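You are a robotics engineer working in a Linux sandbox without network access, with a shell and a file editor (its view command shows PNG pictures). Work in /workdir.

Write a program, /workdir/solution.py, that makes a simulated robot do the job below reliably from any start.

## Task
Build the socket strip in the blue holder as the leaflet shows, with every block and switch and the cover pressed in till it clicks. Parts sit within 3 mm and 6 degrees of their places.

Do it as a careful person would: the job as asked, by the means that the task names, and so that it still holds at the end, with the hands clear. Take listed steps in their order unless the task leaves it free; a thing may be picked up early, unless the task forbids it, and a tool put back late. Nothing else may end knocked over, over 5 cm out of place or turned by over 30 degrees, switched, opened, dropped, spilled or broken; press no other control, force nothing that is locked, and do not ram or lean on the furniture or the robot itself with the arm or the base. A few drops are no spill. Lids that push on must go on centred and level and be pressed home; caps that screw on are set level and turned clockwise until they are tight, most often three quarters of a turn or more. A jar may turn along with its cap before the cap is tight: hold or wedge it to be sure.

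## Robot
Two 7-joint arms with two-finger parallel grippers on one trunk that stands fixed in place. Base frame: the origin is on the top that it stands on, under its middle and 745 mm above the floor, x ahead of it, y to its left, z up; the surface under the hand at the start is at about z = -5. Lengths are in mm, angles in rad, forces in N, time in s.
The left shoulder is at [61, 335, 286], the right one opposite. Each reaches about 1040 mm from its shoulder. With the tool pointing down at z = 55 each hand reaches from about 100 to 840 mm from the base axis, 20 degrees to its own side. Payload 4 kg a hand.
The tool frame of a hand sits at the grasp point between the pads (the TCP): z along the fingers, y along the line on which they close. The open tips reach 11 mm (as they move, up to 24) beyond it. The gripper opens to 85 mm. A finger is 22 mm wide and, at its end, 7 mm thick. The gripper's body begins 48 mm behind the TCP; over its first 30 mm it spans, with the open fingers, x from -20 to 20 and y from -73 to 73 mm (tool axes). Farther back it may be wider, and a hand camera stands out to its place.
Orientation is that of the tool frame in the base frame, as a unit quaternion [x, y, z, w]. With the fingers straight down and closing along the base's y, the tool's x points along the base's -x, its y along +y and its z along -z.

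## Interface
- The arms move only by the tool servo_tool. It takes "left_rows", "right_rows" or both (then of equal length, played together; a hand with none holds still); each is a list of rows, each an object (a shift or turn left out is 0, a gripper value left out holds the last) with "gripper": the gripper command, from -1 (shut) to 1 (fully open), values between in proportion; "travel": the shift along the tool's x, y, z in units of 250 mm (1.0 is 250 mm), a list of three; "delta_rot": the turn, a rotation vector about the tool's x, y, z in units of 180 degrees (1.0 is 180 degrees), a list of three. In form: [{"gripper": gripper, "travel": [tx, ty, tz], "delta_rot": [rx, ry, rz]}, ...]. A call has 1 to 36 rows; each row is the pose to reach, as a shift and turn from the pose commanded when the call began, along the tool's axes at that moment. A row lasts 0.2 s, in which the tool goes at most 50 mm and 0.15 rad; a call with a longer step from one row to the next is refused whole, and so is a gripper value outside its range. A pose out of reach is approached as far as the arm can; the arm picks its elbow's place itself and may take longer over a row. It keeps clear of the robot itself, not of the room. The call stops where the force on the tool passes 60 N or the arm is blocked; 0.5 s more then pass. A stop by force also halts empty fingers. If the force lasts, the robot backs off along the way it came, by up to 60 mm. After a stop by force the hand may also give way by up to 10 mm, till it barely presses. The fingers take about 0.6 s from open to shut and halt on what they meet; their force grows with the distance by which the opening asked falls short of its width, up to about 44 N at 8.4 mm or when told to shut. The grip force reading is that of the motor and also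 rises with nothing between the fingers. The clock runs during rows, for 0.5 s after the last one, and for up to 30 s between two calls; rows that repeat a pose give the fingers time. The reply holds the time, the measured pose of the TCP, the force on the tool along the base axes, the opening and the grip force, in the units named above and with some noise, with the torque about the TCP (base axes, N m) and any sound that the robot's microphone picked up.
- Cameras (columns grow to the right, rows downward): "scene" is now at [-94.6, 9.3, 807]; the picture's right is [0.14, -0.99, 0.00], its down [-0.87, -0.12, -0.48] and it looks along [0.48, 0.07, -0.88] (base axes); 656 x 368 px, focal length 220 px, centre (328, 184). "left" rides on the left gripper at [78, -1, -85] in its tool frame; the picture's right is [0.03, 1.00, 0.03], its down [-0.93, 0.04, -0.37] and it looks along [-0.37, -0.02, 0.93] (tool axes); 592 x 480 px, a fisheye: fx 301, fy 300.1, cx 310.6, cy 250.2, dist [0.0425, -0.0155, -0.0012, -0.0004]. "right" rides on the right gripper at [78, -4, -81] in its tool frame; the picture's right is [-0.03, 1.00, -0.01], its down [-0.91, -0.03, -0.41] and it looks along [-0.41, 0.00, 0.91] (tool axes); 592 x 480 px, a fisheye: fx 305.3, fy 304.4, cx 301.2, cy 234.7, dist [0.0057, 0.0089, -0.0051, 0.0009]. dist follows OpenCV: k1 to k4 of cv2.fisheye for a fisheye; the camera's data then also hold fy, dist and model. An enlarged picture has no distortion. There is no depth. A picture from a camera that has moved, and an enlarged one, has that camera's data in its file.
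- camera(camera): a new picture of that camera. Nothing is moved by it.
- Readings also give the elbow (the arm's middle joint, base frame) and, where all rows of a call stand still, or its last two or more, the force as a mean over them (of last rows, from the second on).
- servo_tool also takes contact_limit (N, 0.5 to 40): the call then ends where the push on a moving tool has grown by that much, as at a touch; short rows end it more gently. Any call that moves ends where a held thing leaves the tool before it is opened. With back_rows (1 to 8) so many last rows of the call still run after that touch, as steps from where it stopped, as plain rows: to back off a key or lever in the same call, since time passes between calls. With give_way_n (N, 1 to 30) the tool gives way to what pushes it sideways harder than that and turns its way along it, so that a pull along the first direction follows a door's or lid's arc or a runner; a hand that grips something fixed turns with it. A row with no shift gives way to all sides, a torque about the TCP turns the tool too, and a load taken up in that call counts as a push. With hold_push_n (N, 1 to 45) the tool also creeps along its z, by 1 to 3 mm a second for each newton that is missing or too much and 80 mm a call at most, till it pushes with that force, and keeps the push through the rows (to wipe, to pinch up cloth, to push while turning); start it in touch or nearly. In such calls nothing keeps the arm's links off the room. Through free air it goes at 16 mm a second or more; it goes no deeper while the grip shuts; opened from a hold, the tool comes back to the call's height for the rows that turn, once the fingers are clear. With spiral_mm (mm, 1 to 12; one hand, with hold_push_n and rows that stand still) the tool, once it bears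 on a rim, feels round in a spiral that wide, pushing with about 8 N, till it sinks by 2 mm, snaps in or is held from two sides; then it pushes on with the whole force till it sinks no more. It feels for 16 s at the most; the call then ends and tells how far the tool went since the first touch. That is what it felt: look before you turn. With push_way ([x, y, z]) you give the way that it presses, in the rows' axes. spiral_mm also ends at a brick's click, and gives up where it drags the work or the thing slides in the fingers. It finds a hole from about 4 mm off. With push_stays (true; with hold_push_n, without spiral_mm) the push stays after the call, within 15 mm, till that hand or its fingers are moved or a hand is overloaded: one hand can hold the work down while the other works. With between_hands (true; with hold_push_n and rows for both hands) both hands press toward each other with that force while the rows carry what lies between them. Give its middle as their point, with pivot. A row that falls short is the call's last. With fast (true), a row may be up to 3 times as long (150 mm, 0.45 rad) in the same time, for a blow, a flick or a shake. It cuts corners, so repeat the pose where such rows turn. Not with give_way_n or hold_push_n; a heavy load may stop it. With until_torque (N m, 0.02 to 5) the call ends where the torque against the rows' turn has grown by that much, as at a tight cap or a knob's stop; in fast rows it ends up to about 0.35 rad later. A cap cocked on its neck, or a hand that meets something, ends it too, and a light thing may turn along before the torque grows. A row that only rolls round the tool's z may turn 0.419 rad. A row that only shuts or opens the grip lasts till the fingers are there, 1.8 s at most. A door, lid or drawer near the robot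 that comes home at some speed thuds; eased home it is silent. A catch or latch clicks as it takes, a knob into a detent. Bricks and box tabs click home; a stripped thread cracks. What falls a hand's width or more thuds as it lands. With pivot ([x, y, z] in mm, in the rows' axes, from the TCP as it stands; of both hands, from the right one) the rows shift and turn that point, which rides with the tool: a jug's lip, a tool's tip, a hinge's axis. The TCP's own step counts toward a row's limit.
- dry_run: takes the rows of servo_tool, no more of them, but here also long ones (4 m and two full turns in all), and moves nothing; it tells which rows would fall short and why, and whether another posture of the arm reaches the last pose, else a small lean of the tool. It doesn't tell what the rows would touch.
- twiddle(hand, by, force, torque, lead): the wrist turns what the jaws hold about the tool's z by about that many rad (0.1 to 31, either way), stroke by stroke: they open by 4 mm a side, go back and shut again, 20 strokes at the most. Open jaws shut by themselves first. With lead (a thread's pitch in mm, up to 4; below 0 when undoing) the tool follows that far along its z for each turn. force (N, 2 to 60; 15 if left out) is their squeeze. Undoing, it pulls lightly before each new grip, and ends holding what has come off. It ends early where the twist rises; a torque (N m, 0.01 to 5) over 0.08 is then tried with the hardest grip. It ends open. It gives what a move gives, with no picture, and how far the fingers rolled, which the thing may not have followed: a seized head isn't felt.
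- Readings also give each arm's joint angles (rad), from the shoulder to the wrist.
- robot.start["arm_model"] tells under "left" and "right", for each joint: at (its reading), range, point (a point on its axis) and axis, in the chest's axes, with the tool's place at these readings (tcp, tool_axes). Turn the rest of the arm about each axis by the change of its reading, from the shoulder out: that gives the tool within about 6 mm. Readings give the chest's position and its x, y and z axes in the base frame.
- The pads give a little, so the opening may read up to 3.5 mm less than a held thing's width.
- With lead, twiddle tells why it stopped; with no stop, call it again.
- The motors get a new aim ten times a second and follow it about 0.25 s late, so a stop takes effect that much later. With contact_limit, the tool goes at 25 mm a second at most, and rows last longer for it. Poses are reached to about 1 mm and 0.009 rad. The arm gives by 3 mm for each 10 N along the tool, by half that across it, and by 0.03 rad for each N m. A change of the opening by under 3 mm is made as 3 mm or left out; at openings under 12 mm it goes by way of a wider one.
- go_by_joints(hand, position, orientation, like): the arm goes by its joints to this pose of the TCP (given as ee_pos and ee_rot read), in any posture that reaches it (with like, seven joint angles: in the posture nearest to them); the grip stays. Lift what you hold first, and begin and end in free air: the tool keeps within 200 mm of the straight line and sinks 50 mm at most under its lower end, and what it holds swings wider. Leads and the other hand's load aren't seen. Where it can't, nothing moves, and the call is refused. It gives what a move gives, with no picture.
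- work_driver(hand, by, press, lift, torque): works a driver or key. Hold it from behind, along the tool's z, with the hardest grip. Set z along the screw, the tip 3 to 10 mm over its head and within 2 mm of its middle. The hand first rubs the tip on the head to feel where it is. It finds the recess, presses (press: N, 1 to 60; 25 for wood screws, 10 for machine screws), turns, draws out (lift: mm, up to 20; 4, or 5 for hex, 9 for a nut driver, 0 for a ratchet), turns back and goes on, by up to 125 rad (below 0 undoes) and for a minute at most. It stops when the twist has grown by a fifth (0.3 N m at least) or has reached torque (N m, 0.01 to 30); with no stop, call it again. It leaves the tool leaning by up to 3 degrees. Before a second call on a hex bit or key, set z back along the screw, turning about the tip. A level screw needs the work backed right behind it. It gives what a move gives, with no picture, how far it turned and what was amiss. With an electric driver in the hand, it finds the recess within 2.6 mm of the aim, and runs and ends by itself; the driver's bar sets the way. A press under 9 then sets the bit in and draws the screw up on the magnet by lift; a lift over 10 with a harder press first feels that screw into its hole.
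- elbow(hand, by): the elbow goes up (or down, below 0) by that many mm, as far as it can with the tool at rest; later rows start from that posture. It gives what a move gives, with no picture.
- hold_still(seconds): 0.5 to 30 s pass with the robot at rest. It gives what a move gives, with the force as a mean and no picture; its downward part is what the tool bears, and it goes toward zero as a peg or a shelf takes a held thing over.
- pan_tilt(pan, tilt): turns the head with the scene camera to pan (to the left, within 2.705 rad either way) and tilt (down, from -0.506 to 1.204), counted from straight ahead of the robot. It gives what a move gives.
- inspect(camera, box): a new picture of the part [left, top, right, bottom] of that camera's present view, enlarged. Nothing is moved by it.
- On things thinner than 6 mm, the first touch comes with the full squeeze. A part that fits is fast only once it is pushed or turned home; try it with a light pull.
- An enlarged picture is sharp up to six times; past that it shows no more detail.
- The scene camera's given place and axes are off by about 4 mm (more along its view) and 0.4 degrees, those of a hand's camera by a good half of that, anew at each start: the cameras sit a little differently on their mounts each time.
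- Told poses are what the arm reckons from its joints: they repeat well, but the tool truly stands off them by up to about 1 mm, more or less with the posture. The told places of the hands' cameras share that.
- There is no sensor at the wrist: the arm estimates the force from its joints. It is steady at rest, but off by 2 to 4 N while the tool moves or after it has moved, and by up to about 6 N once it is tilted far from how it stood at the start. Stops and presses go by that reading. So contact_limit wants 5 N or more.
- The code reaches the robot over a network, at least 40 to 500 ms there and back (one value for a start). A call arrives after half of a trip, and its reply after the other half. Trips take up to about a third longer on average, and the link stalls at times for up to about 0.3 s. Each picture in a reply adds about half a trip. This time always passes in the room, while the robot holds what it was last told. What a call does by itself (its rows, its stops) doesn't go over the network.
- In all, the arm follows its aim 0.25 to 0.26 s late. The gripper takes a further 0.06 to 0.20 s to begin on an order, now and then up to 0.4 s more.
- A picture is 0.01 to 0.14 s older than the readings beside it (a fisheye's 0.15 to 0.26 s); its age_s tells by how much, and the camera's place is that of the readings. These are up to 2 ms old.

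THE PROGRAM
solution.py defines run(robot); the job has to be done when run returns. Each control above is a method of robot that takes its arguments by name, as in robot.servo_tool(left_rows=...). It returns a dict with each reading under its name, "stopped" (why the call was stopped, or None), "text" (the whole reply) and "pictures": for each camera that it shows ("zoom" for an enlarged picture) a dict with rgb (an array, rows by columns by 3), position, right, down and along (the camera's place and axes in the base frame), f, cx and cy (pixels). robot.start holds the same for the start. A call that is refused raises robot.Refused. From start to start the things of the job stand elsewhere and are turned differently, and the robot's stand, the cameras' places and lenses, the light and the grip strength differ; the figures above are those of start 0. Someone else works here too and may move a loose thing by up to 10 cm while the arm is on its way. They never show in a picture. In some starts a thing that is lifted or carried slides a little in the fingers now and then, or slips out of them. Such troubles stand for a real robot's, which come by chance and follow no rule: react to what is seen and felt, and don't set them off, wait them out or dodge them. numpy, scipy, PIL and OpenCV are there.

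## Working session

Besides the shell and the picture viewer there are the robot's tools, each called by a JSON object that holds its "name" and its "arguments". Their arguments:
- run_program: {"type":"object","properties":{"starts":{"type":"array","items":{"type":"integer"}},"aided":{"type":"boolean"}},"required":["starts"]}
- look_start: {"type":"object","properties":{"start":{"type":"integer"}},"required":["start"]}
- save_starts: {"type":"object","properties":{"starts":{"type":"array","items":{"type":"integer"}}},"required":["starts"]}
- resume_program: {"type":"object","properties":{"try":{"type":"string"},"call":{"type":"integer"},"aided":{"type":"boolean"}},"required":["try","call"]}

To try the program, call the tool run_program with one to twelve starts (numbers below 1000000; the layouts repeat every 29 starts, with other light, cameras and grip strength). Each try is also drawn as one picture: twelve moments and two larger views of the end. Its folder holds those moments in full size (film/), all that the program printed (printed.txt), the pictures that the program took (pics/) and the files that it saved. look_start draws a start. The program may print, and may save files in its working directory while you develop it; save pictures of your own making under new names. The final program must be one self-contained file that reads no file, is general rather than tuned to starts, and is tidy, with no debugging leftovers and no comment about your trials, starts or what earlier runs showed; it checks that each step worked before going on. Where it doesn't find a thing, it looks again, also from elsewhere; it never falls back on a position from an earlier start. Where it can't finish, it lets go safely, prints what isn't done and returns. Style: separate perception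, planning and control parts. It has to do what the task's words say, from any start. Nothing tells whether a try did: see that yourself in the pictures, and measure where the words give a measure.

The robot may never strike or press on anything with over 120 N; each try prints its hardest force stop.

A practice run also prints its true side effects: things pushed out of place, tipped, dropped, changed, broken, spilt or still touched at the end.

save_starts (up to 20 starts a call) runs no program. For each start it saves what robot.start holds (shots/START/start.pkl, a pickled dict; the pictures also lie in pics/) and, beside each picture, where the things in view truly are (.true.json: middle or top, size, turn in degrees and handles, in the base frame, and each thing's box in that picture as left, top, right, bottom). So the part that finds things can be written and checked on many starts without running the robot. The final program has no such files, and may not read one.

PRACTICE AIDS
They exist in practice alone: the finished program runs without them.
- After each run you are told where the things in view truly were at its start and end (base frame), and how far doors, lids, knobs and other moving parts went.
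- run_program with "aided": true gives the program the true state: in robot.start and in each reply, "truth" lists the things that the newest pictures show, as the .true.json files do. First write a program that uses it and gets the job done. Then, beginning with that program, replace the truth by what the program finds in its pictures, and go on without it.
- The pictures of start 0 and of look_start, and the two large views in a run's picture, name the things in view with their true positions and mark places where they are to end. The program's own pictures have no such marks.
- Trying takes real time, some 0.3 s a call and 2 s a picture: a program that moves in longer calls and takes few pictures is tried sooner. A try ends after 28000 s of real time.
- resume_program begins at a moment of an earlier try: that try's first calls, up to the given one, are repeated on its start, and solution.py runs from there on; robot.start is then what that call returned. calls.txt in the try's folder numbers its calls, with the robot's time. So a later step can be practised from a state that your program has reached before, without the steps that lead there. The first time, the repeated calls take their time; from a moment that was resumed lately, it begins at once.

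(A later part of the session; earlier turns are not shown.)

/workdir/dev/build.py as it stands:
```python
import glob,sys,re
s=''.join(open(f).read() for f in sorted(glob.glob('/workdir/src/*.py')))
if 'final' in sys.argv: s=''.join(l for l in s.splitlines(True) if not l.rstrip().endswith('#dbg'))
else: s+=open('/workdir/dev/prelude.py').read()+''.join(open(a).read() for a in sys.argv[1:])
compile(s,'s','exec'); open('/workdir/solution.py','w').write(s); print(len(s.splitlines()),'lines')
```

View /tmp/m.png

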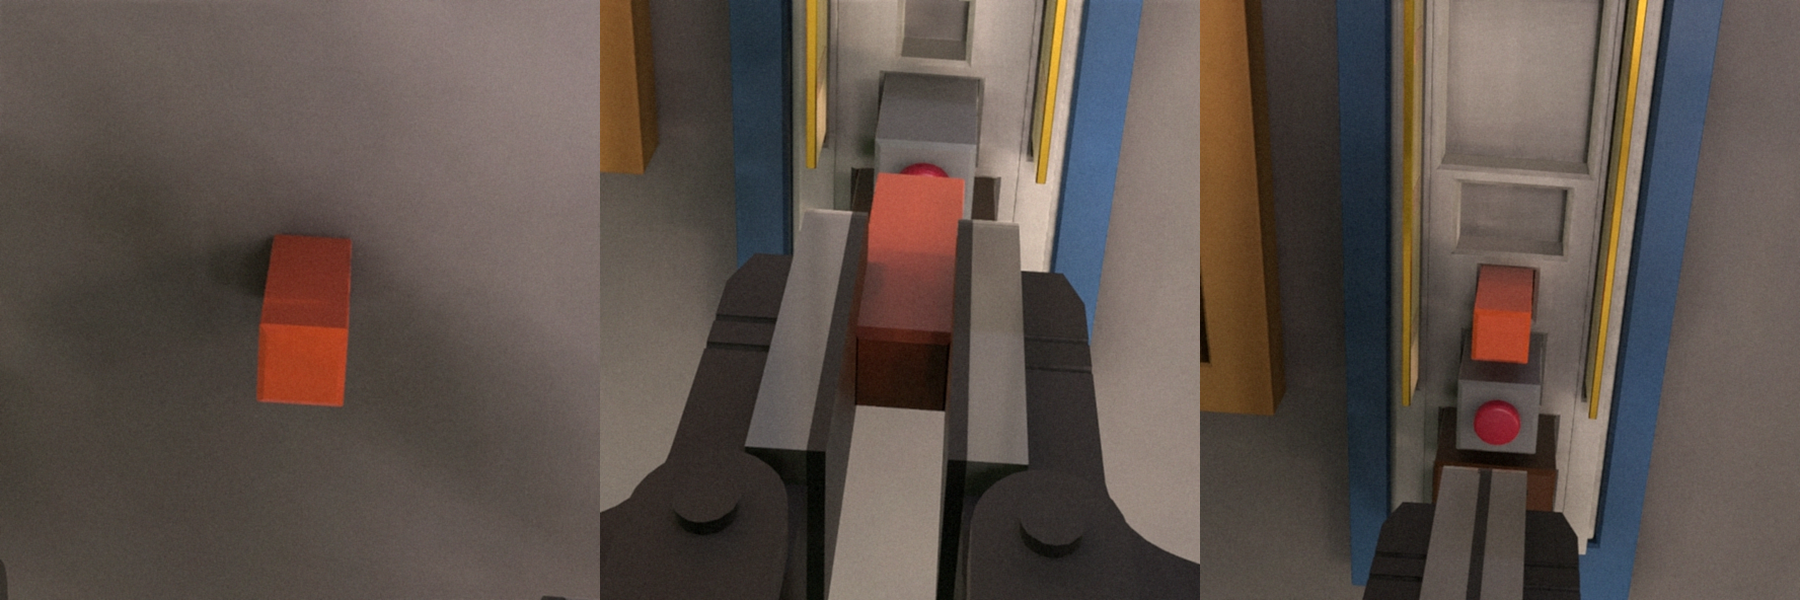

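{"name": "resume_program", "arguments": {"try": "072_start184", "call": 473, "aided": true}}

```text
start 184: the program ran to its end; ended at 812 s after 16 calls; force stops 0; side effects: ps pilot3 is still touched; picture: runs/074_start184/film.png
truly, at the start (base frame, mm): brass contact rail middle [355.0, 378.0, 4.0], turned -95.0 degrees; brass contact rail middle [386.0, 375.0, 4.0], turned -95.0 degrees; mains connector middle [486.0, 607.0, 1.0], turned 168.0 degrees; fuse carrier middle [212.0, -124.0, -3.0], turned -5.0 degrees; overload breaker middle [352.0, 126.0, -1.0], turned 135.0 degrees; pilot lamp middle [318.0, 71.0, -3.0], turned -145.0 degrees; red rocker switch middle [283.0, 19.0, -2.0], turned -87.0 degrees; outlet block middle [394.0, 194.0, 7.0], turned -38.0 degrees; yellow rocker switch middle [260.0, 165.0, -2.0], turned -5.0 degrees; outlet block middle [228.0, 12.0, 7.0], turned -88.0 degrees; green rocker switch middle [204.0, 71.0, -2.0], turned 110.0 degrees; outlet block middle [141.0, -55.0, 7.0], turned -159.0 degrees; blue rocker switch middle [254.0, -74.0, -2.0], turned -121.0 degrees; outlet block middle [364.0, 31.0, 7.0], turned 48.0 degrees; charger block middle [400.0, 107.0, 0.0], turned -136.0 degrees; socket strip cover middle [478.0, 376.0, 6.0], turned -89.0 degrees
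truly, at the end (base frame, mm): brass contact rail middle [305.0, 382.0, 8.0], turned -95.0 degrees; brass contact rail middle [263.0, 386.0, 8.0], turned 85.0 degrees; mains connector middle [298.0, 536.0, 14.0], turned -95.0 degrees; fuse carrier middle [296.0, 516.0, 14.0], turned -96.0 degrees; overload breaker middle [294.0, 498.0, 16.0], turned -95.0 degrees; pilot lamp middle [293.0, 480.0, 22.0], turned 85.0 degrees; red rocker switch middle [283.0, 19.0, -2.0], turned -87.0 degrees; outlet block middle [394.0, 194.0, 7.0], turned -38.0 degrees; yellow rocker switch middle [260.0, 165.0, -2.0], turned -5.0 degrees; outlet block middle [228.0, 12.0, 7.0], turned -88.0 degrees; green rocker switch middle [204.0, 71.0, -2.0], turned 110.0 degrees; outlet block middle [141.0, -55.0, 7.0], turned -159.0 degrees; blue rocker switch middle [254.0, -74.0, -2.0], turned -121.0 degrees; outlet block middle [364.0, 31.0, 7.0], turned 48.0 degrees; charger block middle [400.0, 107.0, 0.0], turned -136.0 degrees; socket strip cover middle [478.0, 376.0, 6.0], turned -89.0 degrees
6]
left_wrist_force: [-0.7, -1.9, -0.8]
left_mean force: [-0.79, -0.91, 9.13]
left_wrist_torque: [0.17, -0.15, 0.15]
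left_width: 11.2
left_gripper_force: 51.9
left_joint angles: [-0.496, 0.485, 0.037, 2.433, 0.091, 0.197, 2.1]
left_elbow: [231.1, 427.9, 658.0]
right_ee_pos: [234.8, -557.6, 341.0]
right_ee_rot: [0.976, -0.047, 0.094, -0.191]
right_wrist_force: [-0.4, 1.3, 1.3]
right_mean force: [-0.48, 1.26, 1.6]
right_wrist_torque: [-0.05, 0.14, 0.06]
right_width: 85.2
right_gripper_force: 0.1
right_joint angles: [-1.187, 0.129, 0.079, 1.702, -0.316, 1.616, 1.204]
right_elbow: [74.9, -383.0, 702.9]
left joints allow a turn about the tool's z of: [2.269, -6.283]
the left tool went since the first touch: [0.5, -1.3, -0.5]
chest position: [-0.1, -0.0, 285.8]
chest axes: [[1.0, 0.0, 0.0], [0.0, 1.0, 0.0], [0.0, 0.0, 1.0]]
head pan, tilt: [0.298, 0.951]
stopped in row 2 (left hand): it sank and bears again, or is held from two sides; the commanded pose is now the measured one
after left {'name': 'fuse carrier', 'centre': [296.0, 516.0, 14.0], 'size': [11.0, 26.0, 32.0], 'yaw': -96.0, 'tilt': 1, 'foot_top_z': [-2.0, 30.0]}
after left {'name': 'pilot lamp', 'centre': [293.0, 480.0, 14.0], 'size': [11.0, 11.0, 32.0], 'yaw': 85.0, 'tilt': 180, 'foot_top_z': [-2.0, 30.0]}
after scene {'name': 'fuse carrier', 'centre': [296.0, 516.0, 14.0], 'size': [11.0, 26.0, 32.0], 'yaw': -96.0, 'tilt': 1, 'foot_top_z': [-2.0, 30.0]}
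after scene {'name': 'pilot lamp', 'centre': [293.0, 480.0, 14.0], 'size': [11.0, 11.0, 32.0], 'yaw': 85.0, 'tilt': 180, 'foot_top_z': [-2.0, 30.0]}
pull 804.1 [292.1, 475.0, 43.8] [-0.5, -1.6, -1.6] 11.2 heard None stopped None
pull 806.5 [292.2, 475.1, 45.6] [-0.6, -1.6, -0.9] 11.2 heard None stopped None
pull 808.9 [292.3, 475.2, 47.6] [-1.3, -1.1, -1.5] 11.2 heard None stopped None
pull 811.2 [292.2, 475.1, 49.9] [-1.4, -0.9, -1.9] 11.2 heard None stopped None
pulled left {'name': 'fuse carrier', 'centre': [296.0, 516.0, 14.0], 'size': [11.0, 26.0, 32.0], 'yaw': -96.0, 'tilt': 1, 'foot_top_z': [-2.0, 30.0]}
pulled left {'name': 'pilot lamp', 'centre': [293.0, 480.0, 22.0], 'size': [11.0, 11.0, 32.0], 'yaw': 85.0, 'tilt': 180, 'foot_top_z': [6.0, 38.0]}
pulled scene {'name': 'fuse carrier', 'centre': [296.0, 516.0, 14.0], 'size': [11.0, 26.0, 32.0], 'yaw': -96.0, 'tilt': 1, 'foot_top_z': [-2.0, 30.0]}
pulled scene {'name': 'pilot lamp', 'centre': [293.0, 480.0, 22.0], 'size': [11.0, 11.0, 32.0], 'yaw': 85.0, 'tilt': 180, 'foot_top_z': [6.0, 38.0]}
```

```bash
cd /workdir && python dev/build.py final && cat dev/offline.py | head -60; for r in 049_start101 051_start119 054_start130 056_start136 072_start184; do echo "=== $r"; grep -n -A1 "faces\|route lamp" runs/$r/log.txt | grep -B1 "confirm lamp\|route lamp" | grep -v "^--" | cut -c1-210; done; ls runs/*/k*confirm.pkl | cut -d/ -f2 | cut -c1-3 | uniq -c
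```

```text
2388 lines
# views rebuilt from the saved pictures of a run without a log
def pic(run,name):
    j=json.load(open(f'/workdir/runs/{run}/pics/{name}.json')); j['rgb']=np.ascontiguousarray(cv2.imread(f'/workdir/runs/{run}/pics/{name}.png')[...,::-1]); return j
def zoom_of(run):
    fs=sorted(glob.glob(f'/workdir/runs/{run}/pics/*zoom.png'),key=lambda f:int(f.split('/')[-1].split('_')[0]))
    return dict(zip([int(l.split()[0]) for l in open(f'/workdir/runs/{run}/calls.txt') if 'inspect' in l],[os.path.basename(f)[:-4] for f in fs]))
def hand_view(run,call,side,told,mount,opening):
    p=pic(run,zoom_of(run)[call]); tool=Lens.told_pose(p)@told.inverse()
    return View(p,side,tool,mount).block([f.grown(0.7).placed(tool) for f in finger_boxes(opening)])
def mounts(twin,side):
    """Told and fitted mount from a logged run on the same start."""
    for f in sorted(glob.glob(f'/workdir/runs/{twin}/k*hold.pkl')):
        v=U(f)['views'][0]
        if v.side==side:
            for n in zoom_of(twin).values():
                p=pic(twin,n)
                if p['rgb'].shape==v.rgb.shape and (p['rgb']==v.rgb).all(): return v.tool.inverse()@Lens.told_pose(p),v.tool.inverse()@v.camera
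=== 049_start101
164:[669 735 c385] faces [(0.69, 0.61, 180), (0.69, 0.61, 180), (0.69, 0.59, 90)]
165-[669 735 c385] confirm lamp 1 0.88 [ 0.35 -0.12  0.  ] 179.94 False at [ 167.69 -108.22    0.29]
167:[677 740 c390] faces [(0.58, 0.52, 180), (0.58, 0.52, 180), (0.57, 0.52, 90)]
168-[677 740 c390] confirm lamp 2 0.8 [-0.11 -0.14  0.  ] 179.64 False at [ 167.58 -108.36    0.29]
170:[677 744 c390] route lamp 145.68 42 [('l', 0, 12, 0, 168, -108), ('l', 0, 12, 0, 362, -74), ('l', 40, 12, 0, 362, -74), ('l', 50, 12, 0, 362, -74), ('r', 0, 12, 2, 362, -74), ('r', 0, 12, 2, 232, 327)]
172:[692 755 c395] faces [(0.91, 0.72, 0), (0.88, 0.78, 180), (0.88, 0.78, 180)]
173-[692 755 c395] confirm lamp 1 0.75 [0.16 0.43 0.  ] 0.06 True at [ 167.74 -107.93    0.29]
178:[712 776 c409] route lamp 103.74 27 [('l', 40, 12, 0, 362, -74), ('l', 50, 12, 0, 398, -182), ('r', 0, 12, 2, 398, -182), ('r', 0, 12, 2, 232, 327)]
180:[723 782 c413] faces [(0.99, 0.73, 0), (0.8, 0.79, 180), (0.8, 0.79, 180)]
181-[723 782 c413] confirm lamp 1 0.8 [-0.33  0.51 -0.  ] 0.16 True at [361.67 -73.49   0.29]
186:[752 809 c435] route lamp 55.82 2 [('r', 0, 12, 2, 398, -182), ('r', 0, 12, 2, 232, 327)]
188:[772 821 c441] faces [(0.88, 0.74, 1), (0.84, 0.84, 180), (0.84, 0.84, 180)]
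189-[772 821 c441] confirm lamp 1 0.78 [ 0.35 -0.49 -0.  ] 0.51 True at [ 398.35 -182.49   10.9 ]
=== 051_start119
176:[811 809 c426] faces [(0.62, 0.51, 90), (0.62, 0.51, 0), (0.61, 0.53, 180)]
177-[811 809 c426] confirm lamp 1 0.84 [0.1  0.09 0.  ] 90.0 True at [189.16 211.15   5.13]
179:[811 811 c426] route lamp 140.58 11 [('l', 20, 12, 1, 189, 211), ('l', 20, 12, 1, 344, 34), ('l', 40, 12, 1, 344, 34), ('l', 50, 12, 1, 344, 34), ('l', 0, 12, 2, 344, 34), ('l', 0, 12, 2, 275, 483)]
181:[825 819 c430] faces [(0.91, 0.65, 0), (0.84, 0.66, 180), (0.84, 0.66, 180)]
182-[825 819 c430] confirm lamp 1 0.87 [-0.72 -0.51  0.  ] 0.2 True at [188.43 210.64   5.13]
187:[844 836 c443] route lamp 93.14 9 [('l', 40, 12, 1, 344, 34), ('l', 50, 12, 1, 452, -74), ('l', 0, 12, 2, 452, -74), ('l', 0, 12, 2, 275, 483)]
189:[855 842 c448] faces [(1.1, 0.79, 0), (0.9, 0.79, 90), (0.77, 0.8, 180)]
190-[855 842 c448] confirm lamp 1 0.82 [ 0.94  0.42 -0.  ] 0.02 True at [344.94  34.42   5.13]
195:[879 864 c464] route lamp 43.8 3 [('l', 0, 12, 2, 452, -74), ('l', 0, 12, 2, 275, 483)]
197:[890 871 c469] faces [(0.78, 0.58, 0), (0.64, 0.64, 180), (0.64, 0.64, 180)]
198-[890 871 c469] confirm lamp 1 0.81 [ 0.06 -1.57 -0.  ] 0.17 True at [452.06 -75.57  16.46]
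=== 054_start130
193:[929 1002 c509] faces [(0.74, 0.64, 90), (0.74, 0.64, 0), (0.72, 0.66, 180)]
194-[929 1002 c509] confirm lamp 1 0.86 [ 0.76 -0.25  0.  ] 0.15 True at [ 168.52 -108.72   -0.11]
196:[929 1015 c509] route lamp 162.79 130 [('l', 0, 12, 3, 169, -109), ('l', 0, 12, 3, 362, -74), ('l', 40, 12, 12, 362, -74), ('l', 50, 12, 12, 398, -182), ('r', 0, 12, 9, 398, -182), ('r', 0, 12, 9, 232, 328)
198:[946 1024 c513] faces [(0.96, 0.76, 0), (0.9, 0.8, 180), (0.9, 0.8, 180)]
199-[946 1024 c513] confirm lamp 1 0.79 [0.04 0.38 0.  ] 0.01 True at [ 168.56 -108.35   -0.11]
204:[965 1045 c526] route lamp 122.27 51 [('l', 40, 12, 12, 362, -74), ('l', 50, 12, 12, 398, -182), ('r', 0, 12, 9, 398, -182), ('r', 0, 12, 9, 232, 328)]
206:[978 1052 c531] faces [(1.07, 0.79, 0), (0.87, 0.79, 90), (0.85, 0.82, 180)]
207-[978 1052 c531] confirm lamp 1 0.82 [ 1.02 -0.44 -0.  ] 0.06 True at [363.02 -74.44  -0.11]
212:[1008 1082 c553] route lamp 62.92 2 [('r', 0, 12, 9, 398, -182), ('r', 0, 12, 9, 232, 328)]
214:[1028 1093 c559] faces [(0.83, 0.69, 0), (0.8, 0.8, 180), (0.8, 0.8, 180)]
215-[1028 1093 c559] confirm lamp 1 0.72 [-0.28 -1.56 -0.  ] 0.19 True at [ 397.72 -183.56   10.51]
=== 056_start136
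163:[713 753 c398] faces [(0.92, 0.77, 179), (0.92, 0.77, 179), (0.92, 0.76, 90)]
164-[713 753 c398] confirm lamp 1 0.86 [ 0.5   1.11 -0.  ] 179.5 True at [412.15  -5.73  -2.48]
166:[713 763 c398] route lamp 161.55 122 [('l', 27, 11, 10, 412, -6), ('l', 63, 11, 10, 452, -146), ('r', 0, 11, 8, 452, -146), ('r', 0, 11, 8, 233, 289)]
168:[731 776 c402] faces [(0.75, 0.5, 0), (0.59, 0.53, 180), (0.59, 0.53, 180)]
169-[731 776 c402] confirm lamp 1 0.83 [-0.04 -0.71  0.  ] 0.25 True at [412.11  -6.45  -2.48]
174:[764 807 c418] route lamp 65.76 2 [('r', 0, 11, 8, 452, -146), ('r', 0, 11, 8, 233, 289)]
176:[786 818 c424] faces [(0.88, 0.69, 0), (0.77, 0.77, 180), (0.77, 0.77, 180)]
177-[786 818 c424] confirm lamp 1 0.73 [-1.58 -0.09 -0.  ] 0.26 True at [ 450.42 -146.09    7.68]
=== 072_start184
171:[691 767 c412] faces [(0.6, 0.49, 90), (0.6, 0.49, 0), (0.57, 0.5, 180)]
172-[691 767 c412] confirm lamp 1 0.83 [-0.14  0.15  0.  ] 0.4 True at [317.99  71.74  -3.65]
174:[691 775 c412] route lamp 148.61 40 [('l', 0, 11, 3, 318, 72), ('l', 0, 11, 3, 434, -38), ('l', 40, 11, 11, 434, -38), ('l', 50, 11, 11, 434, -38), ('l', 0, 11, 8, 434, -38), ('l', 0, 11, 8, 291, 480)]
176:[702 781 c416] faces [(1.04, 0.75, 0), (0.9, 0.79, 180), (0.9, 0.79, 180)]
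177-[702 781 c416] confirm lamp 1 0.81 [0.07 0.19 0.  ] 0.03 True at [318.06  71.93  -3.65]
182:[724 803 c432] route lamp 108.35 18 [('l', 40, 11, 11, 434, -38), ('l', 50, 11, 11, 344, -74), ('l', 0, 11, 8, 344, -74), ('l', 0, 11, 8, 291, 480)]
184:[733 808 c436] faces [(1.0, 0.69, 0), (0.8, 0.69, 90), (0.72, 0.71, 180)]
185-[733 808 c436] confirm lamp 1 0.83 [ 1.09  0.13 -0.  ] 0.09 True at [435.09 -37.87  -3.65]
190:[761 833 c454] route lamp 49.63 3 [('l', 0, 11, 8, 344, -74), ('l', 0, 11, 8, 291, 480)]
192:[771 838 c459] faces [(0.94, 0.72, 0), (0.77, 0.77, 180), (0.77, 0.77, 180)]
193-[771 838 c459] confirm lamp 1 0.75 [ 1.4   0.35 -0.  ] 0.11 True at [345.4  -73.65   6.62]
     68 015
    194 020
    305 022
     70 027
    425 029
    319 039
    398 042
    482 049
    441 051
    354 052
    413 054
    440 056
     28 057
     30 060
     22 061
    492 062
     43 064
      3 069
      1 070
    451 072
```

```bash
cd /workdir && grep -v '#dbg' src/40_bench.py
```

```text
# ======================================================================
# Perception: what is where on the bench
# ======================================================================

BUILD_ORDER = ("rail", "mains", "fuse", "breaker", "lamp", "outlet", "switch", "charger", "cover")
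SEARCH_RADIUS = 100.0
WALL = Box.between((-20, -2000, 0), (900, 2000, 1500))


class Thing:
    """Something on the bench; its pose is None while it is not known where it is.

    A part of the strip also has a seat, its pose in the base's frame, which it first enters and then is pressed into.
    A stray part has fallen, and may lie at any angle."""

    def __init__(self, kind, shape, colour=None):
        self.kind, self.shape, self.colour = kind, shape, colour
        self.seat, self.seated = Pose(), False
        self.lose(Pose((*(TABLE_LOW + TABLE_HIGH) / 2, 0), turn(EZ * QUARTER)))

    def lose(self, last_pose):
        """Forgets how the thing lies; leads are the spots round which to search for it, the likeliest first."""
        self.pose, self.last_pose = None, last_pose
        self.examined = self.entered = self.stray = False
        spots = last_pose.p[:2] + 0.9 * SEARCH_RADIUS * np.array(sorted(product(range(-4, 5), repeat=2), key=np.linalg.norm))
        self.leads = [spot for spot in spots if (spot > TABLE_LOW).all() and (spot < TABLE_HIGH).all()]

    def update(self, pose, seen):
        if seen:
            self.pose = pose
        elif self.pose:
            self.lose(self.pose)

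    def __str__(self):
        return f"{self.colour} {self.kind}" if self.colour else self.kind

    def solids(self):
        return [box.placed(self.pose) for box in self.shape.solids] if self.pose else []

    def load(self, hold):
        """Points on its surface in the frame of a tool that holds it."""
        return hold.local(self.shape.body.surface(12))

    def hides_its_top(self):
        """Whether this is a lying block of which it is not yet known which end is the top."""
        return not (self.examined or self.stray) and self.pose.R[2, 2] < 0.7

    def is_wedged(self):
        """Whether this is a block that was found leaning in its pocket."""
        return self.entered and self.stray and not self.shape.long and self.pose.R[2, 2] < np.cos(0.07)

    def overlaps(self, other, pose):
        """Whether another thing in that pose would take the same room as this one."""
        core = other.shape.body.grown(-4).placed(pose)
        return any(min(box.distance(pose.p), core.distance(box.surface(4)).min()) < 0 for box in self.solids())


class Bench:
    """The table with the kit and whatever else stands on it."""

    def __init__(self):
        self.scale, self.table_z, self.wall, self.clutter = 1.0, NOMINAL_TABLE_Z, None, Clutter()
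        self.base, self.rack = Thing("base", base_shape()), Thing("rack", rack_shape())
        self.leaflet, self.cover = Thing("leaflet", leaflet_shape()), Thing("cover", cover_shape())
        self.rails = [Thing("rail", rail_shape()) for _ in range(2)]
        self.blocks = [Thing(kind, block_shape(kind, None)) for kind in POCKETS if kind != "switch"]
        self.blocks += [Thing("switch", block_shape("switch", colour), colour) for colour in SWITCH_COLOURS]
        self.parts = [*self.rails, *self.blocks, self.cover]
        self.kit = [self.base, self.rack, *self.parts]
        self.order, self.in_doubt, self.touched = [], True, False

    def known(self):
        return [thing for thing in self.kit if thing.pose]

    def seat_of(self, thing):
        return self.base.pose @ thing.seat

    def solids(self, but=()):
        return [box for thing in (self.leaflet, *self.kit) if thing not in but for box in thing.solids()]

    def assembly(self):
        """The shape of the base with what has been built into it."""
        return assembly_shape([(self.base.shape, Pose())] + [(part.shape, part.seat) for part in self.parts if part.seated])

    def rescale(self, scale):
        self.scale = scale
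        for thing in self.kit:
            thing.shape = thing.shape.at_scale(scale)

    def assign_seats(self, colours):
        """Gives each part its seat and its turn, with the switches in this order."""
        free, colours = list(self.parts), iter(colours)
        seats = [("rail", (0, y, FLOOR_Z + RAIL_HALF[2])) for y in (-SLOT_Y, SLOT_Y)]
        seats += [(kind, (x, 0, FLOOR_Z + BLOCK_TOP)) for kind, x in zip(POCKETS, pocket_middles())]
        seats += [("cover", (0, 0, LIP_Z + COVER_HALF[2]))]
        for kind, place in sorted(seats, key=lambda seat: BUILD_ORDER.index(seat[0])):
            name = f"{next(colours)} switch" if kind == "switch" else kind
            part = free.pop([str(part) for part in free].index(name))
            part.seat = Pose(np.multiply(place, self.scale))
            self.order.append(part)

    def take_stock(self, views):
        """Finds everything in the views of a survey; tells whether the fixtures are known."""
        for view in views:
            view.grey = table_grey([other for other in views if other.side == view.side])
        if len(views) < 4 or not (self.base.pose or self.find_fixtures(views)):
            return False
        for view in views:
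            view.block([WALL.placed(self.wall), *self.leaflet.solids()])
        self.find_parts(views)
        if not self.order:
            self.adjust(views, [thing for thing in self.known() if thing not in self.rails], (4, 3, 2, 1.5, 1))
            self.find_rails(views)
        self.map_clutter(views)
        self.in_doubt = False
        return True

    def map_clutter(self, views):
        columns = [box for side in SIDES for box in Chain(side).column]
        self.clutter.map(views, [*self.solids(), *MAST, *columns], self.table_z)

    def find_fixtures(self, views):
        """Finds the base, the rack and the leaflet, and with them the kit's scale; tells whether it did."""
        base_score, base, scale = rough_base(views)
        self.rescale(scale)
        rack_score, rack = find_flat(views, self.rack.shape, self.table_z + self.rack.shape.half[2])
        if min(base_score, rack_score) > LEAST_LIKENESS and self.find_leaflet(views, base):
            self.base.pose, self.rack.pose = base, rack
            self.adjust(views, [self.base, self.rack], (8, 6, 4, 3, 2, 1.5))
        return self.base.pose is not None

    def find_leaflet(self, views, base):
        score, pose = leaflet_sighting(views, base, self.wall, self.table_z)
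        if score > LEAST_LIKENESS:
            self.leaflet.pose = pose
        return score > LEAST_LIKENESS

    def adjust(self, views, things, reaches):
        """Fits the things, the kit's scale, the table's height and the tilt of each camera all together."""
        pairs = [(view, k) for view in views for k, thing in enumerate(things)
                 if len(thing.shape.edges_in(view, thing.pose)) > 20]
        spread = [0 if self.touched else 8, 0.03] + [0.005, 0.005, 0.001] * 2
        spread += [value for thing in things for value in (8, 8, 8 / thing.shape.half.max())]

        def error(view, x):
            return np.r_[0, 0, 0, x[2:5] if view.side == "left" else x[5:8]]

        def posed(k, x):
            (*shift, yaw), pose = x[8:].reshape(-1, 3)[k], things[k].pose
            return pose.turned(EZ * yaw).moved([*shift, x[0] + x[1] * (pose.p[2] - self.table_z)])

        def model(i, x):
            view, k = pairs[i]
            return things[k].shape.edges_in(view, posed(k, x)), posed(k, x)

        def place(i, x, points):
            view, k = pairs[i]
            return as_seen(view.tool, error(view, x), posed(k, x)(points * (1 + x[1])))

        x, _ = fit_edges([view for view, _ in pairs], model, place, spread, reaches)
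        for view in views:
            view.camera = view.tool.nudged(error(view, x)) @ view.tool.inverse() @ view.camera
        for k, thing in enumerate(things):
            thing.pose = posed(k, x)
        self.table_z += x[0]
        self.rescale(self.scale * (1 + x[1]))

    def level(self, rise):
        """Corrects all heights by what a touch has shown."""
        self.table_z, self.touched = self.table_z + rise, True
        for thing in self.known():
            thing.pose = thing.pose.raised(rise)

    def find_parts(self, views):
        """Checks that the loose parts are where they were, and searches for the others."""
        for part in (*self.blocks, self.cover):
            if part.pose and not (part.entered or part.stray):
                score, pose = best_fit(views, part.shape, [part.pose], (4, 3, 2, 1.5))
                part.update(pose, score > GOOD_LIKENESS and pose.gap(part.pose)[0] < 5)
        places = table_places(4, self.table_z)
        islands, sightings = island_map(views, places), []
        lost = [part for part in self.blocks if not part.pose]
        for part in {str(part): part for part in lost}.values():
            fits = block_sightings(views, part.shape, part.colour or KEY_PAINTS[part.kind], places, islands)
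            sightings += [(*fit, twin) for fit in fits for twin in lost if str(twin) == str(part)]
        if not self.cover.pose:
            sightings.append((*find_flat(views, self.cover.shape, self.table_z + self.cover.shape.half[2]), self.cover))
        for score, pose, part in sorted(sightings, key=lambda sighting: -sighting[0]):
            if score > LEAST_LIKENESS and not part.pose and not any(other.overlaps(part, pose) for other in self.kit):
                part.pose = pose

    def find_rails(self, views):
        for rail, y in zip(self.rails, (RACK_SLOT_Y, -RACK_SLOT_Y)):
            slot = self.rack.pose @ Pose(np.array([0, y, RACK_RAIL_Z]) * self.scale)
            rail.update(slot, outline_match(sharpest(views, slot.p, 5), rail.shape, slot) > LEAST_LIKENESS)

    def find_stray(self, part, views, spot):
        """Searches close views round a spot for a part that may lie on or against other things."""
        if part in self.rails:
            part.shape = fallen_rail_shape().at_scale(self.scale)
        solids, thinnest = self.solids(), part.shape.half.min()
        views = [view.behind(box.grown(-2) for box in solids) for view in views]
        heights = self.table_z + np.arange(2, 60, 5)
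        places = grid(*[np.arange(v - SEARCH_RADIUS, v + SEARCH_RADIUS, 4) for v in spot[:2]], heights).reshape(-1, 3)
        gaps = np.min([places[:, 2] - self.table_z, *(box.distance(places) for box in solids)], 0)
        places = places[(gaps > max(-2, thinnest - 12)) & (gaps < thinnest + 16)]
        for pose in stray_sightings(views, part.shape, part.last_pose, places):
            if self.has_room(part, pose):
                part.pose, part.stray = pose, True
                part.entered = self.has_entered(part)
                return

    def has_room(self, part, pose):
        """Whether a part could lie in a pose without being inside the table or another thing."""
        sunk = part is not self.cover and min(box.distance(pose.p) for box in self.solids()) < -2
        if sunk or part.shape.body.placed(pose).corners()[:, 2].min() < self.table_z - 4:
            return False
        if part.shape.long:
            return all(np.hypot(*other.pose.local(pose.p)[1:]) > 5 for other in self.rails if other.pose)
        return not any(other.overlaps(part, pose) for other in (*self.blocks, *self.rails, self.rack))

    def has_entered(self, part):
        """Whether a part stands with its foot in its seat; a block may lean."""
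        offset = self.seat_of(part).inverse() @ part.pose
        foot = offset(part.shape.spots() - EZ * part.shape.half)
        upright = offset.R[2, 2] > np.cos(0.2 if part.shape.long else 0.45)
        return upright and np.abs(foot.mean(0)[:2]).max() < 4 and part.seat(foot)[:, 2].max() < RIM_Z * self.scale

    def confirm(self, part, views):
        """Refines the pose of a part from close views; tells whether it is still there."""
        views, pose = [view.behind(self.solids(but=[part])) for view in views], part.pose
        if part in self.blocks and not part.stray:
            pose = sort_out_faces(views, part.shape, pose, 0.2 if part.examined else 0.01)
            top = part.shape.marks[part.shape.marks.points[:, 2] > 3]
            part.examined |= mark_evidence(views, part.shape, pose, top) > 0.2
        else:
            pose = fit_level(views, part.shape, pose, CLOSE_REACHES[2 * (part is not self.cover):])[0]
        score = outline_match(views, part.shape, pose)
        part.update(pose, score > LEAST_LIKENESS)
        return bool(part.pose)

    def confirm_base(self, views, blockers):
        """Refines the pose of the base from close views; tells whether they show it."""
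        views, shape = [view.behind(blockers) for view in views], self.assembly()
        pose, share = fit_pose(views, shape, self.base.pose, (2, 2, 0, 0, 0, 0.003), CLOSE_REACHES[1:])
        if share > 0.25:
            self.base.pose = pose
        return share > 0.25


def read_leaflet(view, leaflet):
    """The order of the switches' colours in the leaflet's view from above, or None if it is unclear."""
    channels = np.array([list(PAINTS).index(colour) for colour in SWITCH_COLOURS])
    shifts, patch = grid((-4, 0, 4), range(-12, 13), [0]).reshape(-1, 3), grid((-2, 0, 2), (-1, 1), [0]).reshape(-1, 3)
    points = leaflet(shifts[:, None, None] + np.array(LEAFLET_SWITCH_SPOTS)[:, None] + patch)
    shares = np.array([view.read(view.paints, channel, points).mean(-1) for channel in channels])
    scores = {order: shares[order, :, range(4)].mean(0).max() for order in permutations(range(4))}
    best, second = sorted(scores, key=scores.get, reverse=True)[:2]
    return [SWITCH_COLOURS[k] for k in best] if scores[best] > max(0.5, scores[second] + 0.15) else None
```

```bash
cd /workdir && grep -v '#dbg' src/30_vision.py | sed -n 60,330p
```

```text
            patch = self.depths[top:bottom, left:right]
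            np.minimum(patch, box.entry(self.camera.p, rays @ self.camera.R.T).T, out=patch)
        return self

    def behind(self, boxes):
        """A copy of the view that is also blocked by these boxes."""
        view = copy(self)
        view.depths = self.depths.copy()
        return view.block(boxes)

    def shows(self, points, border=2):
        pixels, depths = self.project(points), (points - self.camera.p) @ self.camera.R[:, 2]
        u, v = np.moveaxis(np.clip(pixels / 2 + 0.5, 0, self.size // 2).astype(int), -1, 0)
        return self.within(pixels, border) & (depths < self.depths[v, u])

    def sample(self, pixels):
        """The colours at a two-dimensional array of pixels."""
        return np.float32(cv2.remap(self.rgb, np.float32(pixels), None, cv2.INTER_LINEAR, borderMode=cv2.BORDER_REPLICATE))

    def tones(self):
        """Hue, saturation and brightness, with the table's grey nearby taken as neutral and as brightness 1."""
        rgb = cv2.GaussianBlur(np.float32(self.rgb), (0, 0), 0.7) + 1
        few = rgb[::4, ::4]
        lit, grey = few.max(-1) > 0.3 * np.percentile(few, 90), self.grey
        for tolerance in (0.08, 0.1):
            neutral = lit & ((few / grey).min(-1) > (1 - tolerance) * (few / grey).max(-1))
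            grey = np.median(few[neutral], 0) if neutral.mean() > 0.03 else grey
        level, light = (few / grey).mean(-1), 1.0
        for tolerance in (0.45, 0.25):
            weight = 1.0 * (neutral & (np.abs(np.log(level / light)) < tolerance))
            light = (cv2.GaussianBlur(level * weight, (0, 0), 12) + 0.02) / (cv2.GaussianBlur(weight, (0, 0), 12) + 0.02)
        balanced = rgb / grey / cv2.resize(light, self.size)[..., None]
        return cv2.split(cv2.cvtColor(balanced.astype(np.float32), cv2.COLOR_RGB2HSV))

    @cached_property
    def bare(self):
        """A stack of one map that is 255 where the bare table shows."""
        _, saturation, brightness = self.tones()
        fine, coarse = (cv2.GaussianBlur(brightness, (0, 0), sigma) for sigma in (1, 3))
        plain = (cv2.GaussianBlur(saturation, (0, 0), 1) < 0.15) & (fine > 0.5) & (fine < 1.35)
        plain &= np.abs(fine - coarse) < 0.05
        return cv2.morphologyEx(plain * np.uint8(255), cv2.MORPH_OPEN, disc(3))[None]

    def expanse(self, places):
        """Like bare, but only its largest patch and those at some places, which leaves out blank faces of things."""
        unblocked = cv2.resize(np.isinf(self.depths).astype(np.uint8), self.size)
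        labels = cv2.connectedComponents(self.bare[0] * unblocked)[1][None]
        largest = np.bincount(labels.ravel(), minlength=2)[1:].argmax() + 1
        return self.bare * unblocked * np.isin(labels, [largest, *self.read(255 * labels, 0, places[self.shows(places)])])

    @cached_property
    def paints(self):
        """For each paint a map of how much each pixel looks like it, from 0 to 255."""
        hue, saturation, brightness = self.tones()
        maps = []
        for middle, tolerance, dull, vivid, dark, light in PAINTS.values():
            excess = [(np.abs((hue - middle + 180) % 360 - 180) - tolerance) / 10,
                      (dull - saturation) / (0.6 * dull + 0.01), (saturation - vivid) / 0.12,
                      (dark - brightness) / 0.3, (brightness - light) / 0.3]
            maps.append(np.uint8(255 * np.prod([np.clip(1 - e, 0, 1) for e in excess], 0)))
        return np.array(maps)

    def slopes(self):
        """For each direction a map of how clearly an edge faces that way, from 0 to 255."""
        smooth = cv2.GaussianBlur(np.log(np.float32(self.rgb) + 40), (0, 0), 1.0)
        dx, dy = (cv2.Sobel(smooth, -1, *order, scale=0.125) for order in ((1, 0), (0, 1)))
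        xx, xy, yy = (dx * dx).sum(-1), (dx * dy).sum(-1), (dy * dy).sum(-1)
        for angle in np.float32(np.arange(DIRECTIONS) * np.pi / DIRECTIONS):
            across = xx * np.cos(angle) ** 2 + xy * np.sin(2 * angle) + yy * np.sin(angle) ** 2
            yield np.uint8(255 * (across / (xx + yy + 0.01 ** 2)) ** 4)

    def evidence(self, slack):
        """Paint and edge maps in one stack of half the size, softened so that they forgive a miss by slack pixels."""
        slack = max(1, int(round(slack)))
        if slack not in self.softened:
            maps = [*self.paints, *(cv2.dilate(slope, disc((slack + 1) // 2)) for slope in self.slopes())]
            self.softened = {slack: np.array([cv2.resize(cv2.GaussianBlur(m, (0, 0), 0.5 * slack), self.size // 2)
                                              for m in maps])}
        return self.softened[slack]

    def read(self, maps, channels, points):
        size = np.array(maps.shape[:0:-1])
        cells = np.clip((self.project(points) + 0.5) * (size / self.size), 0, size - 1).astype(int)
        return maps[np.asarray(channels, int), cells[..., 1], cells[..., 0]] / 255

    def sweep(self, maps, channels, points, shifts):
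        """What the maps hold at each of the points (rows) under each of the shifts (columns)."""
        rows, columns = maps.shape[1:]
        optics = np.vstack([np.column_stack([np.diag(self.f), self.centre + 0.5]) * columns / self.size[0], EZ])
        u, v, w = np.float32(optics @ self.camera.local(points).T)[..., None] + np.float32(
            optics @ (shifts @ self.camera.R).T)[:, None]
        cells = np.int32(np.clip(v / w, 0, rows - 1)) * columns + np.int32(np.clip(u / w, 0, columns - 1))
        return maps.take(cells + np.int32(channels)[:, None] * rows * columns) / np.float32(255)

    def trace(self, edges, pose):
        """Pixels and unit normals of a model's edges; the normals point to the brighter side."""
        pixels = self.project(pose(edges.points))
        along = unit(self.project(pose(edges.points + 0.5 * edges.tangents)) - pixels)
        normals = along[:, ::-1] * [1, -1]
        side = ((self.project(pose(edges.points + 0.5 * edges.bright)) - pixels) * normals).sum(1)
        return pixels, normals * np.where(side < 0, -1, 1)[:, None]


def disc(radius):
    return cv2.getStructuringElement(cv2.MORPH_ELLIPSE, (2 * radius + 1,) * 2)


def match_edges(view, edges, pose, reach):
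    """For each model point the sharp edge that crosses its normal within reach (mm):
    its pixel, the normal and a weight from 0 (none found) to 1."""
    pixels, normals = view.trace(edges, pose)
    span = max(2.0, reach * view.density(pose(edges.points.mean(0))))
    steps = np.arange(-int(span) - 5, int(span) + 6)
    line = pixels[:, None] + steps[None, :, None] * normals[:, None]
    sideways = (normals[:, ::-1] * [1, -1])[:, None]
    profile = sum(view.sample(line + k * sideways) for k in (-2, -1, 0, 1, 2)) / 5
    profile = np.log(profile + 40)
    slope = profile[:, 2:] - profile[:, :-2]
    sharp = slope[:, 3:-3] - (slope[:, :-6] + slope[:, 6:]) / 2
    slope = slope[:, 3:-3]
    strength = np.maximum((sharp * unit(slope)).sum(-1), 0)
    strength = np.minimum(strength, np.linalg.norm(slope, axis=-1))
    strength[edges.bright.any(1)[:, None] & (slope.sum(-1) < 0)] = 0
    before, here, after = strength[:, :-2], strength[:, 1:-1], strength[:, 2:]
    steps = steps[5:-5]
    clear = here ** 2 / (here ** 2 + 0.06 ** 2) * ((here >= before) & (here > after))
    rows = np.arange(len(pixels))
    best = (clear * here ** 0.25 * np.exp(-0.7 * (steps / span) ** 2)).argmax(1)
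    a, b, c = before[rows, best], here[rows, best], after[rows, best]
    offset = steps[best] + np.clip((a - c) / (2 * (a - 2 * b + c) - 1e-9), -0.5, 0.5)
    return pixels + offset[:, None] * normals, normals, clear[rows, best]


def fit_edges(views, model, place, spread, reaches, guess=0.0):
    """Robust fit of a model to the edges in several views.

    model(i, x) gives the visible edges for view i with their pose, place(i, x, points) puts model
    points into the world. The parameters x have zero mean and this spread. Returns x and the share
    of the model's points that lie on an edge."""
    spread = np.maximum(np.array(spread, float), 1e-6)
    x, share = np.zeros(len(spread)) + guess, 0.0
    for reach in reaches:
        matches = []
        for i, view in enumerate(views):
            edges, pose = model(i, x)
            if len(edges):
                moved = Edges(edges.rows.copy())
                moved.points[:] = pose.local(place(i, x, edges.points))
                density = view.density(pose(edges.points.mean(0)))
                matches.append((i, edges.points, max(0.7, 0.25 * reach * density),
                                *match_edges(view, moved, pose, reach)))
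        if not matches:
            return x, 0.0

        def misses(at):
            return np.concatenate([((views[i].project(place(i, at, points)) - found) * normals).sum(1) / slack
                                   for i, points, slack, found, normals, _ in matches])

        clear = np.concatenate([match[-1] for match in matches])
        miss = misses(x)
        slopes = np.stack([(misses(x + 0.01 * step) - miss) / 0.01 for step in np.diag(spread)], 1)
        change = np.zeros(len(x))
        for loosen in (4, 2, 1, 1, 1):
            weight = clear / (1 + ((miss + slopes @ change) / loosen) ** 2) ** 2
            weighted = slopes.T * weight
            change = -np.linalg.solve(weighted @ slopes + np.eye(len(x)), weighted @ miss + x / spread)
        x = x + change * spread
        share = float(np.mean(clear * (np.abs(misses(x)) < 1.5)))
    return x, share


def fit_pose(views, shape, pose, spread, reaches):
    """Refines the pose of a shape; the spread is along and about the shape's own axes."""
    def model(i, x):
        return shape.edges_in(views[i], pose.nudged(x)), pose.nudged(x)

    x, share = fit_edges(views, model, lambda i, x, points: pose.nudged(x)(points), spread, reaches)
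    return pose.nudged(x), share


def as_seen(frame, error, points):
    """Where points seem to be to a camera on a frame that truly stands off by an error."""
    return frame(frame.nudged(error).local(points))


def camera_error(view, opening):
    """How far a hand's camera truly stands from where it is told to be, from its view of the fingers."""
    edges = pad_edges(opening)
    edges = edges[view.within(view.project(view.tool(edges.points)), 20)]
    fits = [fit_edges([view], lambda i, x: (edges, view.tool),
                      lambda i, x, points: as_seen(view.camera, x, view.tool(points)),
                      [2.5] * 3 + [0.0045] * 3, (3.5, 2.5, 1.5, 0.8, 0.5), (*shift, 0, 0, 0))
            for shift in product((0, 3, -3), (0, 3, -3), (0, 6, -6))]
    return max(fits, key=lambda fit: fit[1])
```

```bash
cd /workdir && grep -n "def mark_evidence" -B22 -A22 src/35_search.py src/30_vision.py | cut -d- -f3- | cut -c1-160; cat dev/common.py; cat dev/tops.py; grep -n "def circle" -A14 src/10_geometry.py
```

```text
    What it lies on may tint it, so a very close outline makes up for colours that are off."""
    fits = []
    for pose in (fit_free(views, shape, pose, CLOSE_REACHES) for pose in poses):
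        score = likeness(views, shape, pose) + 3 * max(0.0, outline_match(views, shape, pose) - 0.77)
        if score > GOOD_LIKENESS and is_credible(views, shape, pose):
            fits.append((score + 0.3 * mark_evidence(views, shape, pose, shape.marks), pose))
    return sorted(fits, key=lambda fit: -fit[0])


def stray_sightings(views, shape, last, places):
    """The poses, best first, in which a fallen thing seems to lie with its middle at one of some places."""
    if not shape.long:
        places = places[sum(paint_cover(views, paint, places) for paint in set(shape.dabs[:, 6])) > 0.35]
    rough = [pose for rests in tumbles(shape, last) for pose in rough_poses(views, shape, rests, places, 3)[:4]]
    fits = credible_fits(views, shape, [last, *rough])
    if fits and shape.long:
        fits += credible_fits(views, shape, [fits[0][1] @ Pose(EX * shift) for shift in range(-64, 65, 8)])
    log('strays', len(places), sorted([round(float(s[0]), 2) for s in fits])[::-1][:8])  #dbg
    return [pose for _, pose in sorted(fits, key=lambda fit: -fit[0])]


src/35_search.py:272:def mark_evidence(views, shape, pose, marks):
    """Above 0 if those of the marks that should be seen in this pose are there, below 0 if they are missing."""
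    seen = [(view, shape.edges_in(view, pose, marks)) for view in views]
    hits = np.concatenate([[]] + [match_edges(view, edges, pose, 0.5)[2] for view, edges in seen if len(edges)])
    return (hits - 0.3).sum() / (len(hits) + 10)


def sort_out_faces(views, shape, pose, trust):
    """The pose of a block after trying every way of laying it in the place where it was seen."""
    level, fits = pose.R[:, np.abs(pose.R[2]).argmin()], []
    foot = pose.p - EZ * (np.abs(pose.R[2]) @ shape.half)
    for tip, span in ((EX * 0, 180), (EX * np.pi, 180), (EY * QUARTER, 360), (EX * QUARTER, 360)):
        face = Pose(foot).turned(tip).turned(EZ * heading(level))
        for rest in yaws(90, span, face.raised(np.abs(face.R[2]) @ shape.half)):
            fit = fit_level(views, shape, rest, CLOSE_REACHES)[0]
            fit = min(fit, fit @ Pose(R=turn(EZ * np.pi)), key=lambda twin: twin.gap(pose)[1])
            score = likeness(views, shape, fit)
            merit = score + 0.5 * mark_evidence(views, shape, fit, shape.marks) + trust * (fit.gap(pose)[1] < 0.5)
            fits.append((merit, score, fit))
    log('faces', sorted([(round(float(m), 2), round(float(s), 2), round(np.degrees(f.gap(pose)[1]))) for m, s, f in fits])[::-1][:3])  #dbg
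    return max(fits, key=lambda fit: fit[0])[2]


import os; os.environ["OMP_NUM_THREADS"]=os.environ["OPENBLAS_NUM_THREADS"]="1"
import glob,pickle,json,sys,os,time
_src=''.join(open(f).read() for f in sorted(glob.glob('/workdir/src/*.py')))
open('/tmp/whole.py','w').write(_src)
exec(compile(_src,'/tmp/whole.py','exec'))
np.set_printoptions(precision=2,suppress=True,linewidth=170)
def L(f): 
    p=pickle.load(open(f,'rb'))['pictures']; return p.get('zoom') or list(p.values())[0]
def draw(img,view,pts,col=(0,255,0),r=1):
    for u,v in view.project(pts): 
        if abs(u)<5000 and abs(v)<5000: cv2.circle(img,(int(round(u*8)),int(round(v*8))),int(r*8),col,-1,cv2.LINE_AA,3)
    return img
def img(view): return np.ascontiguousarray(view.rgb.clip(0,255).astype(np.uint8))
def mont(ims,n,out='/tmp/m.png',sc=1,names=None):
    H=max(i.shape[0] for i in ims); W=max(i.shape[1] for i in ims); t=[]
    for k,i in enumerate(ims):
        a=np.zeros((H,W,3),np.uint8); a[:i.shape[0],:i.shape[1]]=i if i.ndim==3 else i[...,None]
        a=cv2.resize(a,None,fx=sc,fy=sc,interpolation=cv2.INTER_AREA if sc<1 else cv2.INTER_CUBIC)
        if names: cv2.putText(a,str(names[k]),(3,14),0,0.45,(0,0,0),3);cv2.putText(a,str(names[k]),(3,14),0,0.45,(255,255,0),1)
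        t.append(a)
    while len(t)%n: t.append(t[0]*0)
    cv2.imwrite(out,np.vstack([np.hstack(t[i:i+n]) for i in range(0,len(t),n)])[...,::-1])
def tri(obs):
    A=np.zeros((3,3)); b=np.zeros(3); rays=[]
    for v,px in obs:
        d=unit(v.camera.R@np.append((np.array(px,float)-v.centre)/v.f,1)); M=np.eye(3)-np.outer(d,d); A+=M; b+=M@v.camera.p; rays.append((M,v.camera.p))
    p=np.linalg.solve(A,b); return p,max(np.linalg.norm(M@(p-c)) for M,c in rays)
def drawbox(im,v,box,col=(0,255,0)):
    c=v.project(box.corners())
    for i in range(8):
        for j in(1,2,4):
            if not i&j and np.abs(c[[i,i|j]]).max()<5000: cv2.line(im,tuple((c[i]*8).astype(int).tolist()),tuple((c[i|j]*8).astype(int).tolist()),col,1,cv2.LINE_AA,3)
    return im
def truth_of(d):
    th={}
    for r in [v[2] for v in d['views']]+[d['zoom'],d['scene']]:
        for t in r.get('truth',[]): th[(t['name'],tuple(t['centre']))]=t
    return list(th.values())
def unflat(o):
    if isinstance(o,dict):
        d={k:unflat(x) for k,x in o.items()}
        if '__c' in d:
            c=globals()[d.pop('__c')]; r=c.__new__(c); r.__dict__.update(d)
            if 'rgb' in d: r.rgb=r.rgb.astype(np.uint8); r.softened={}
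            if 'blockers' in d:
                r.side=r.source; r.depths=np.full(r.size[::-1]//2+1,np.inf,np.float32)
            return r
        return d
    if isinstance(o,(list,tuple)): return [unflat(x) for x in o]
    return o
def U(f): return unflat(pickle.load(open(f,'rb')))
def S(s):
    d=U(f'/workdir/data/s{s}.pkl')
    for h in('left','right'):
        v,tool,op,mount=d['cal'][h]; v.tool=tool; x,sh=camera_error(v,op)
        for w in d['views']:
            if w.source==h: w.tool=w.camera@mount.inverse(); w.camera=w.camera.nudged(x); w.block(w.blockers)
    th={(t['name'],tuple(t['centre'])):t for t in d['truth']}
    return d['views'][:8],list(th.values())
def pmap(f,xs):
    import multiprocessing as mp
    cv2.setNumThreads(1)
    with mp.get_context('fork').Pool(2) as p: return p.map(f,xs,1)
def S1(s):
    views,tr=S(s); cams,*r=pickle.load(open(f'/tmp/st{s}.pkl','rb'))
    for v,c in zip(views,cams): v.camera=c
    return views,tr,*r

def topmap(b,views):
    c=b.clutter; h=((c.gaps<0)*np.arange(1,c.gaps.shape[2]+1)).max(2)*c.STEP
    pl=table_places(2,b.table_z,TABLE_LOW-120,TABLE_HIGH+60); num=0;den=1e-9
    for v in views:
        w=v.within(v.project(pl),2)*(v.shows(pl)+.02)*(v.camera.p[2]/np.linalg.norm(pl-v.camera.p,axis=-1))**60; num=num+w[...,None]*v.sample(v.project(pl)); den=den+w[...,None]
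    im=(num/np.maximum(den-1e-9,1e-30)).astype(np.uint8); H=cv2.resize(h,im.shape[1::-1],interpolation=0); col=cv2.applyColorMap(np.clip(H*.9,0,255).astype(np.uint8),cv2.COLORMAP_JET)[...,::-1]
    im[H>0]=im[H>0]*.4+col[H>0]*.6
    for t in [b.leaflet]+b.kit:
        for bx in t.solids()[:1]: cv2.polylines(im,[cv2.convexHull(((bx.corners()[:,:2]-pl[0,0,:2])/2)[:,::-1].round().astype(np.int32))],True,(0,255,0))
    return im[::-1,::-1]
def report(b,tr):
    out=[]
    for p in b.blocks+[b.cover]:
        T=np.array([t['centre'] for t in tr if (p.colour or p.kind)+' ' in t['name']+' '])
        out.append(p.pose.p-T[np.linalg.norm(T-p.pose.p,axis=1).argmin()] if p.pose else np.ones(3)*99)
    out=np.array(out); e=np.linalg.norm(out,axis=1); return out.mean(0),e.max().round(1),str((b.blocks+[b.cover])[e.argmax()])
def log(*a): print(*[round(float(x),2) if isinstance(x,(float,np.floating)) else x for x in a],flush=True)
def keep(*a): pass
def K(run,n):
    f=glob.glob(f'/workdir/runs/{run}/k{int(n):03d}*.pkl')[0]; d=U(f); d['kind']=os.path.basename(f)[4:-4]
    for v in d['views']: v.depths=v.depths.astype(np.float32)
    return d
def shape_of(name,scale):
    w=name.split(); return (rail_shape() if name=='rail' else cover_shape() if name=='cover' else block_shape(w[-1],w[0] if len(w)>1 else None)).at_scale(scale)
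def overlay(v,shape,pose,col=(0,255,0),im=None): return draw(img(v) if im is None else im,v,pose(shape.edges_in(v,pose).points),col,1.2)
def wall_of(s):
    j=json.load(open(f'/workdir/shots/{int(s)%29}/pics/000_scene.true.json')); j=j if isinstance(j,list) else j.get('things',j)
    r=[t for t in j if 'rail' in t['name']]
    return Pose(np.mean([t['centre'] for t in r],0)*[1,1,0]).turned(EZ*np.radians(r[0]['yaw']+90))@Pose(402*EX)
def first_survey(run):
    return K(run,os.path.basename(sorted(glob.glob(f'/workdir/runs/{run}/k*survey.pkl'))[0])[1:4])['views']
def bench_of(run):
    V=first_survey(run); b=Bench(); b.wall=wall_of(run.split('start')[1]); b.take_stock(V); return b,V
exec(open('/workdir/dev/common.py').read())
ims=[];S=[int(a) for a in sys.argv[3:]]
for s in S:
    b=pickle.load(open(f'data/bench{s}.pkl','rb')); im=cv2.imread(f'/tmp/top{s}.png')
    for p in b.clutter.spots: cv2.circle(im,(int(im.shape[1]-(p[1]-TABLE_LOW[1]+120)/2),int(im.shape[0]-(p[0]-TABLE_LOW[0]+120)/2)),2,(255,0,255),-1)
    ims.append(im[...,::-1])
mont(ims,int(sys.argv[1]),sc=float(sys.argv[2]),names=S)
161:    def circle(cls, centre, radius, bright=0, raised=False):
162-        outs = [turn(EZ * angle)[:, 0] for angle in np.linspace(0, 2 * np.pi, 16, endpoint=False)]
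163-        return cls(np.array([[centre + out * radius, np.cross(EZ, out), EZ, out if raised else EZ, out * bright]
164-                             for out in outs]))
165-
166-    @classmethod
167-    def join(cls, many):
168-        return cls(np.concatenate([edges.rows for edges in many]))
169-
170-    def __getitem__(self, which):
171-        return Edges(self.rows[which])
172-
173-    def __len__(self):
174-        return len(self.rows)
175-
```

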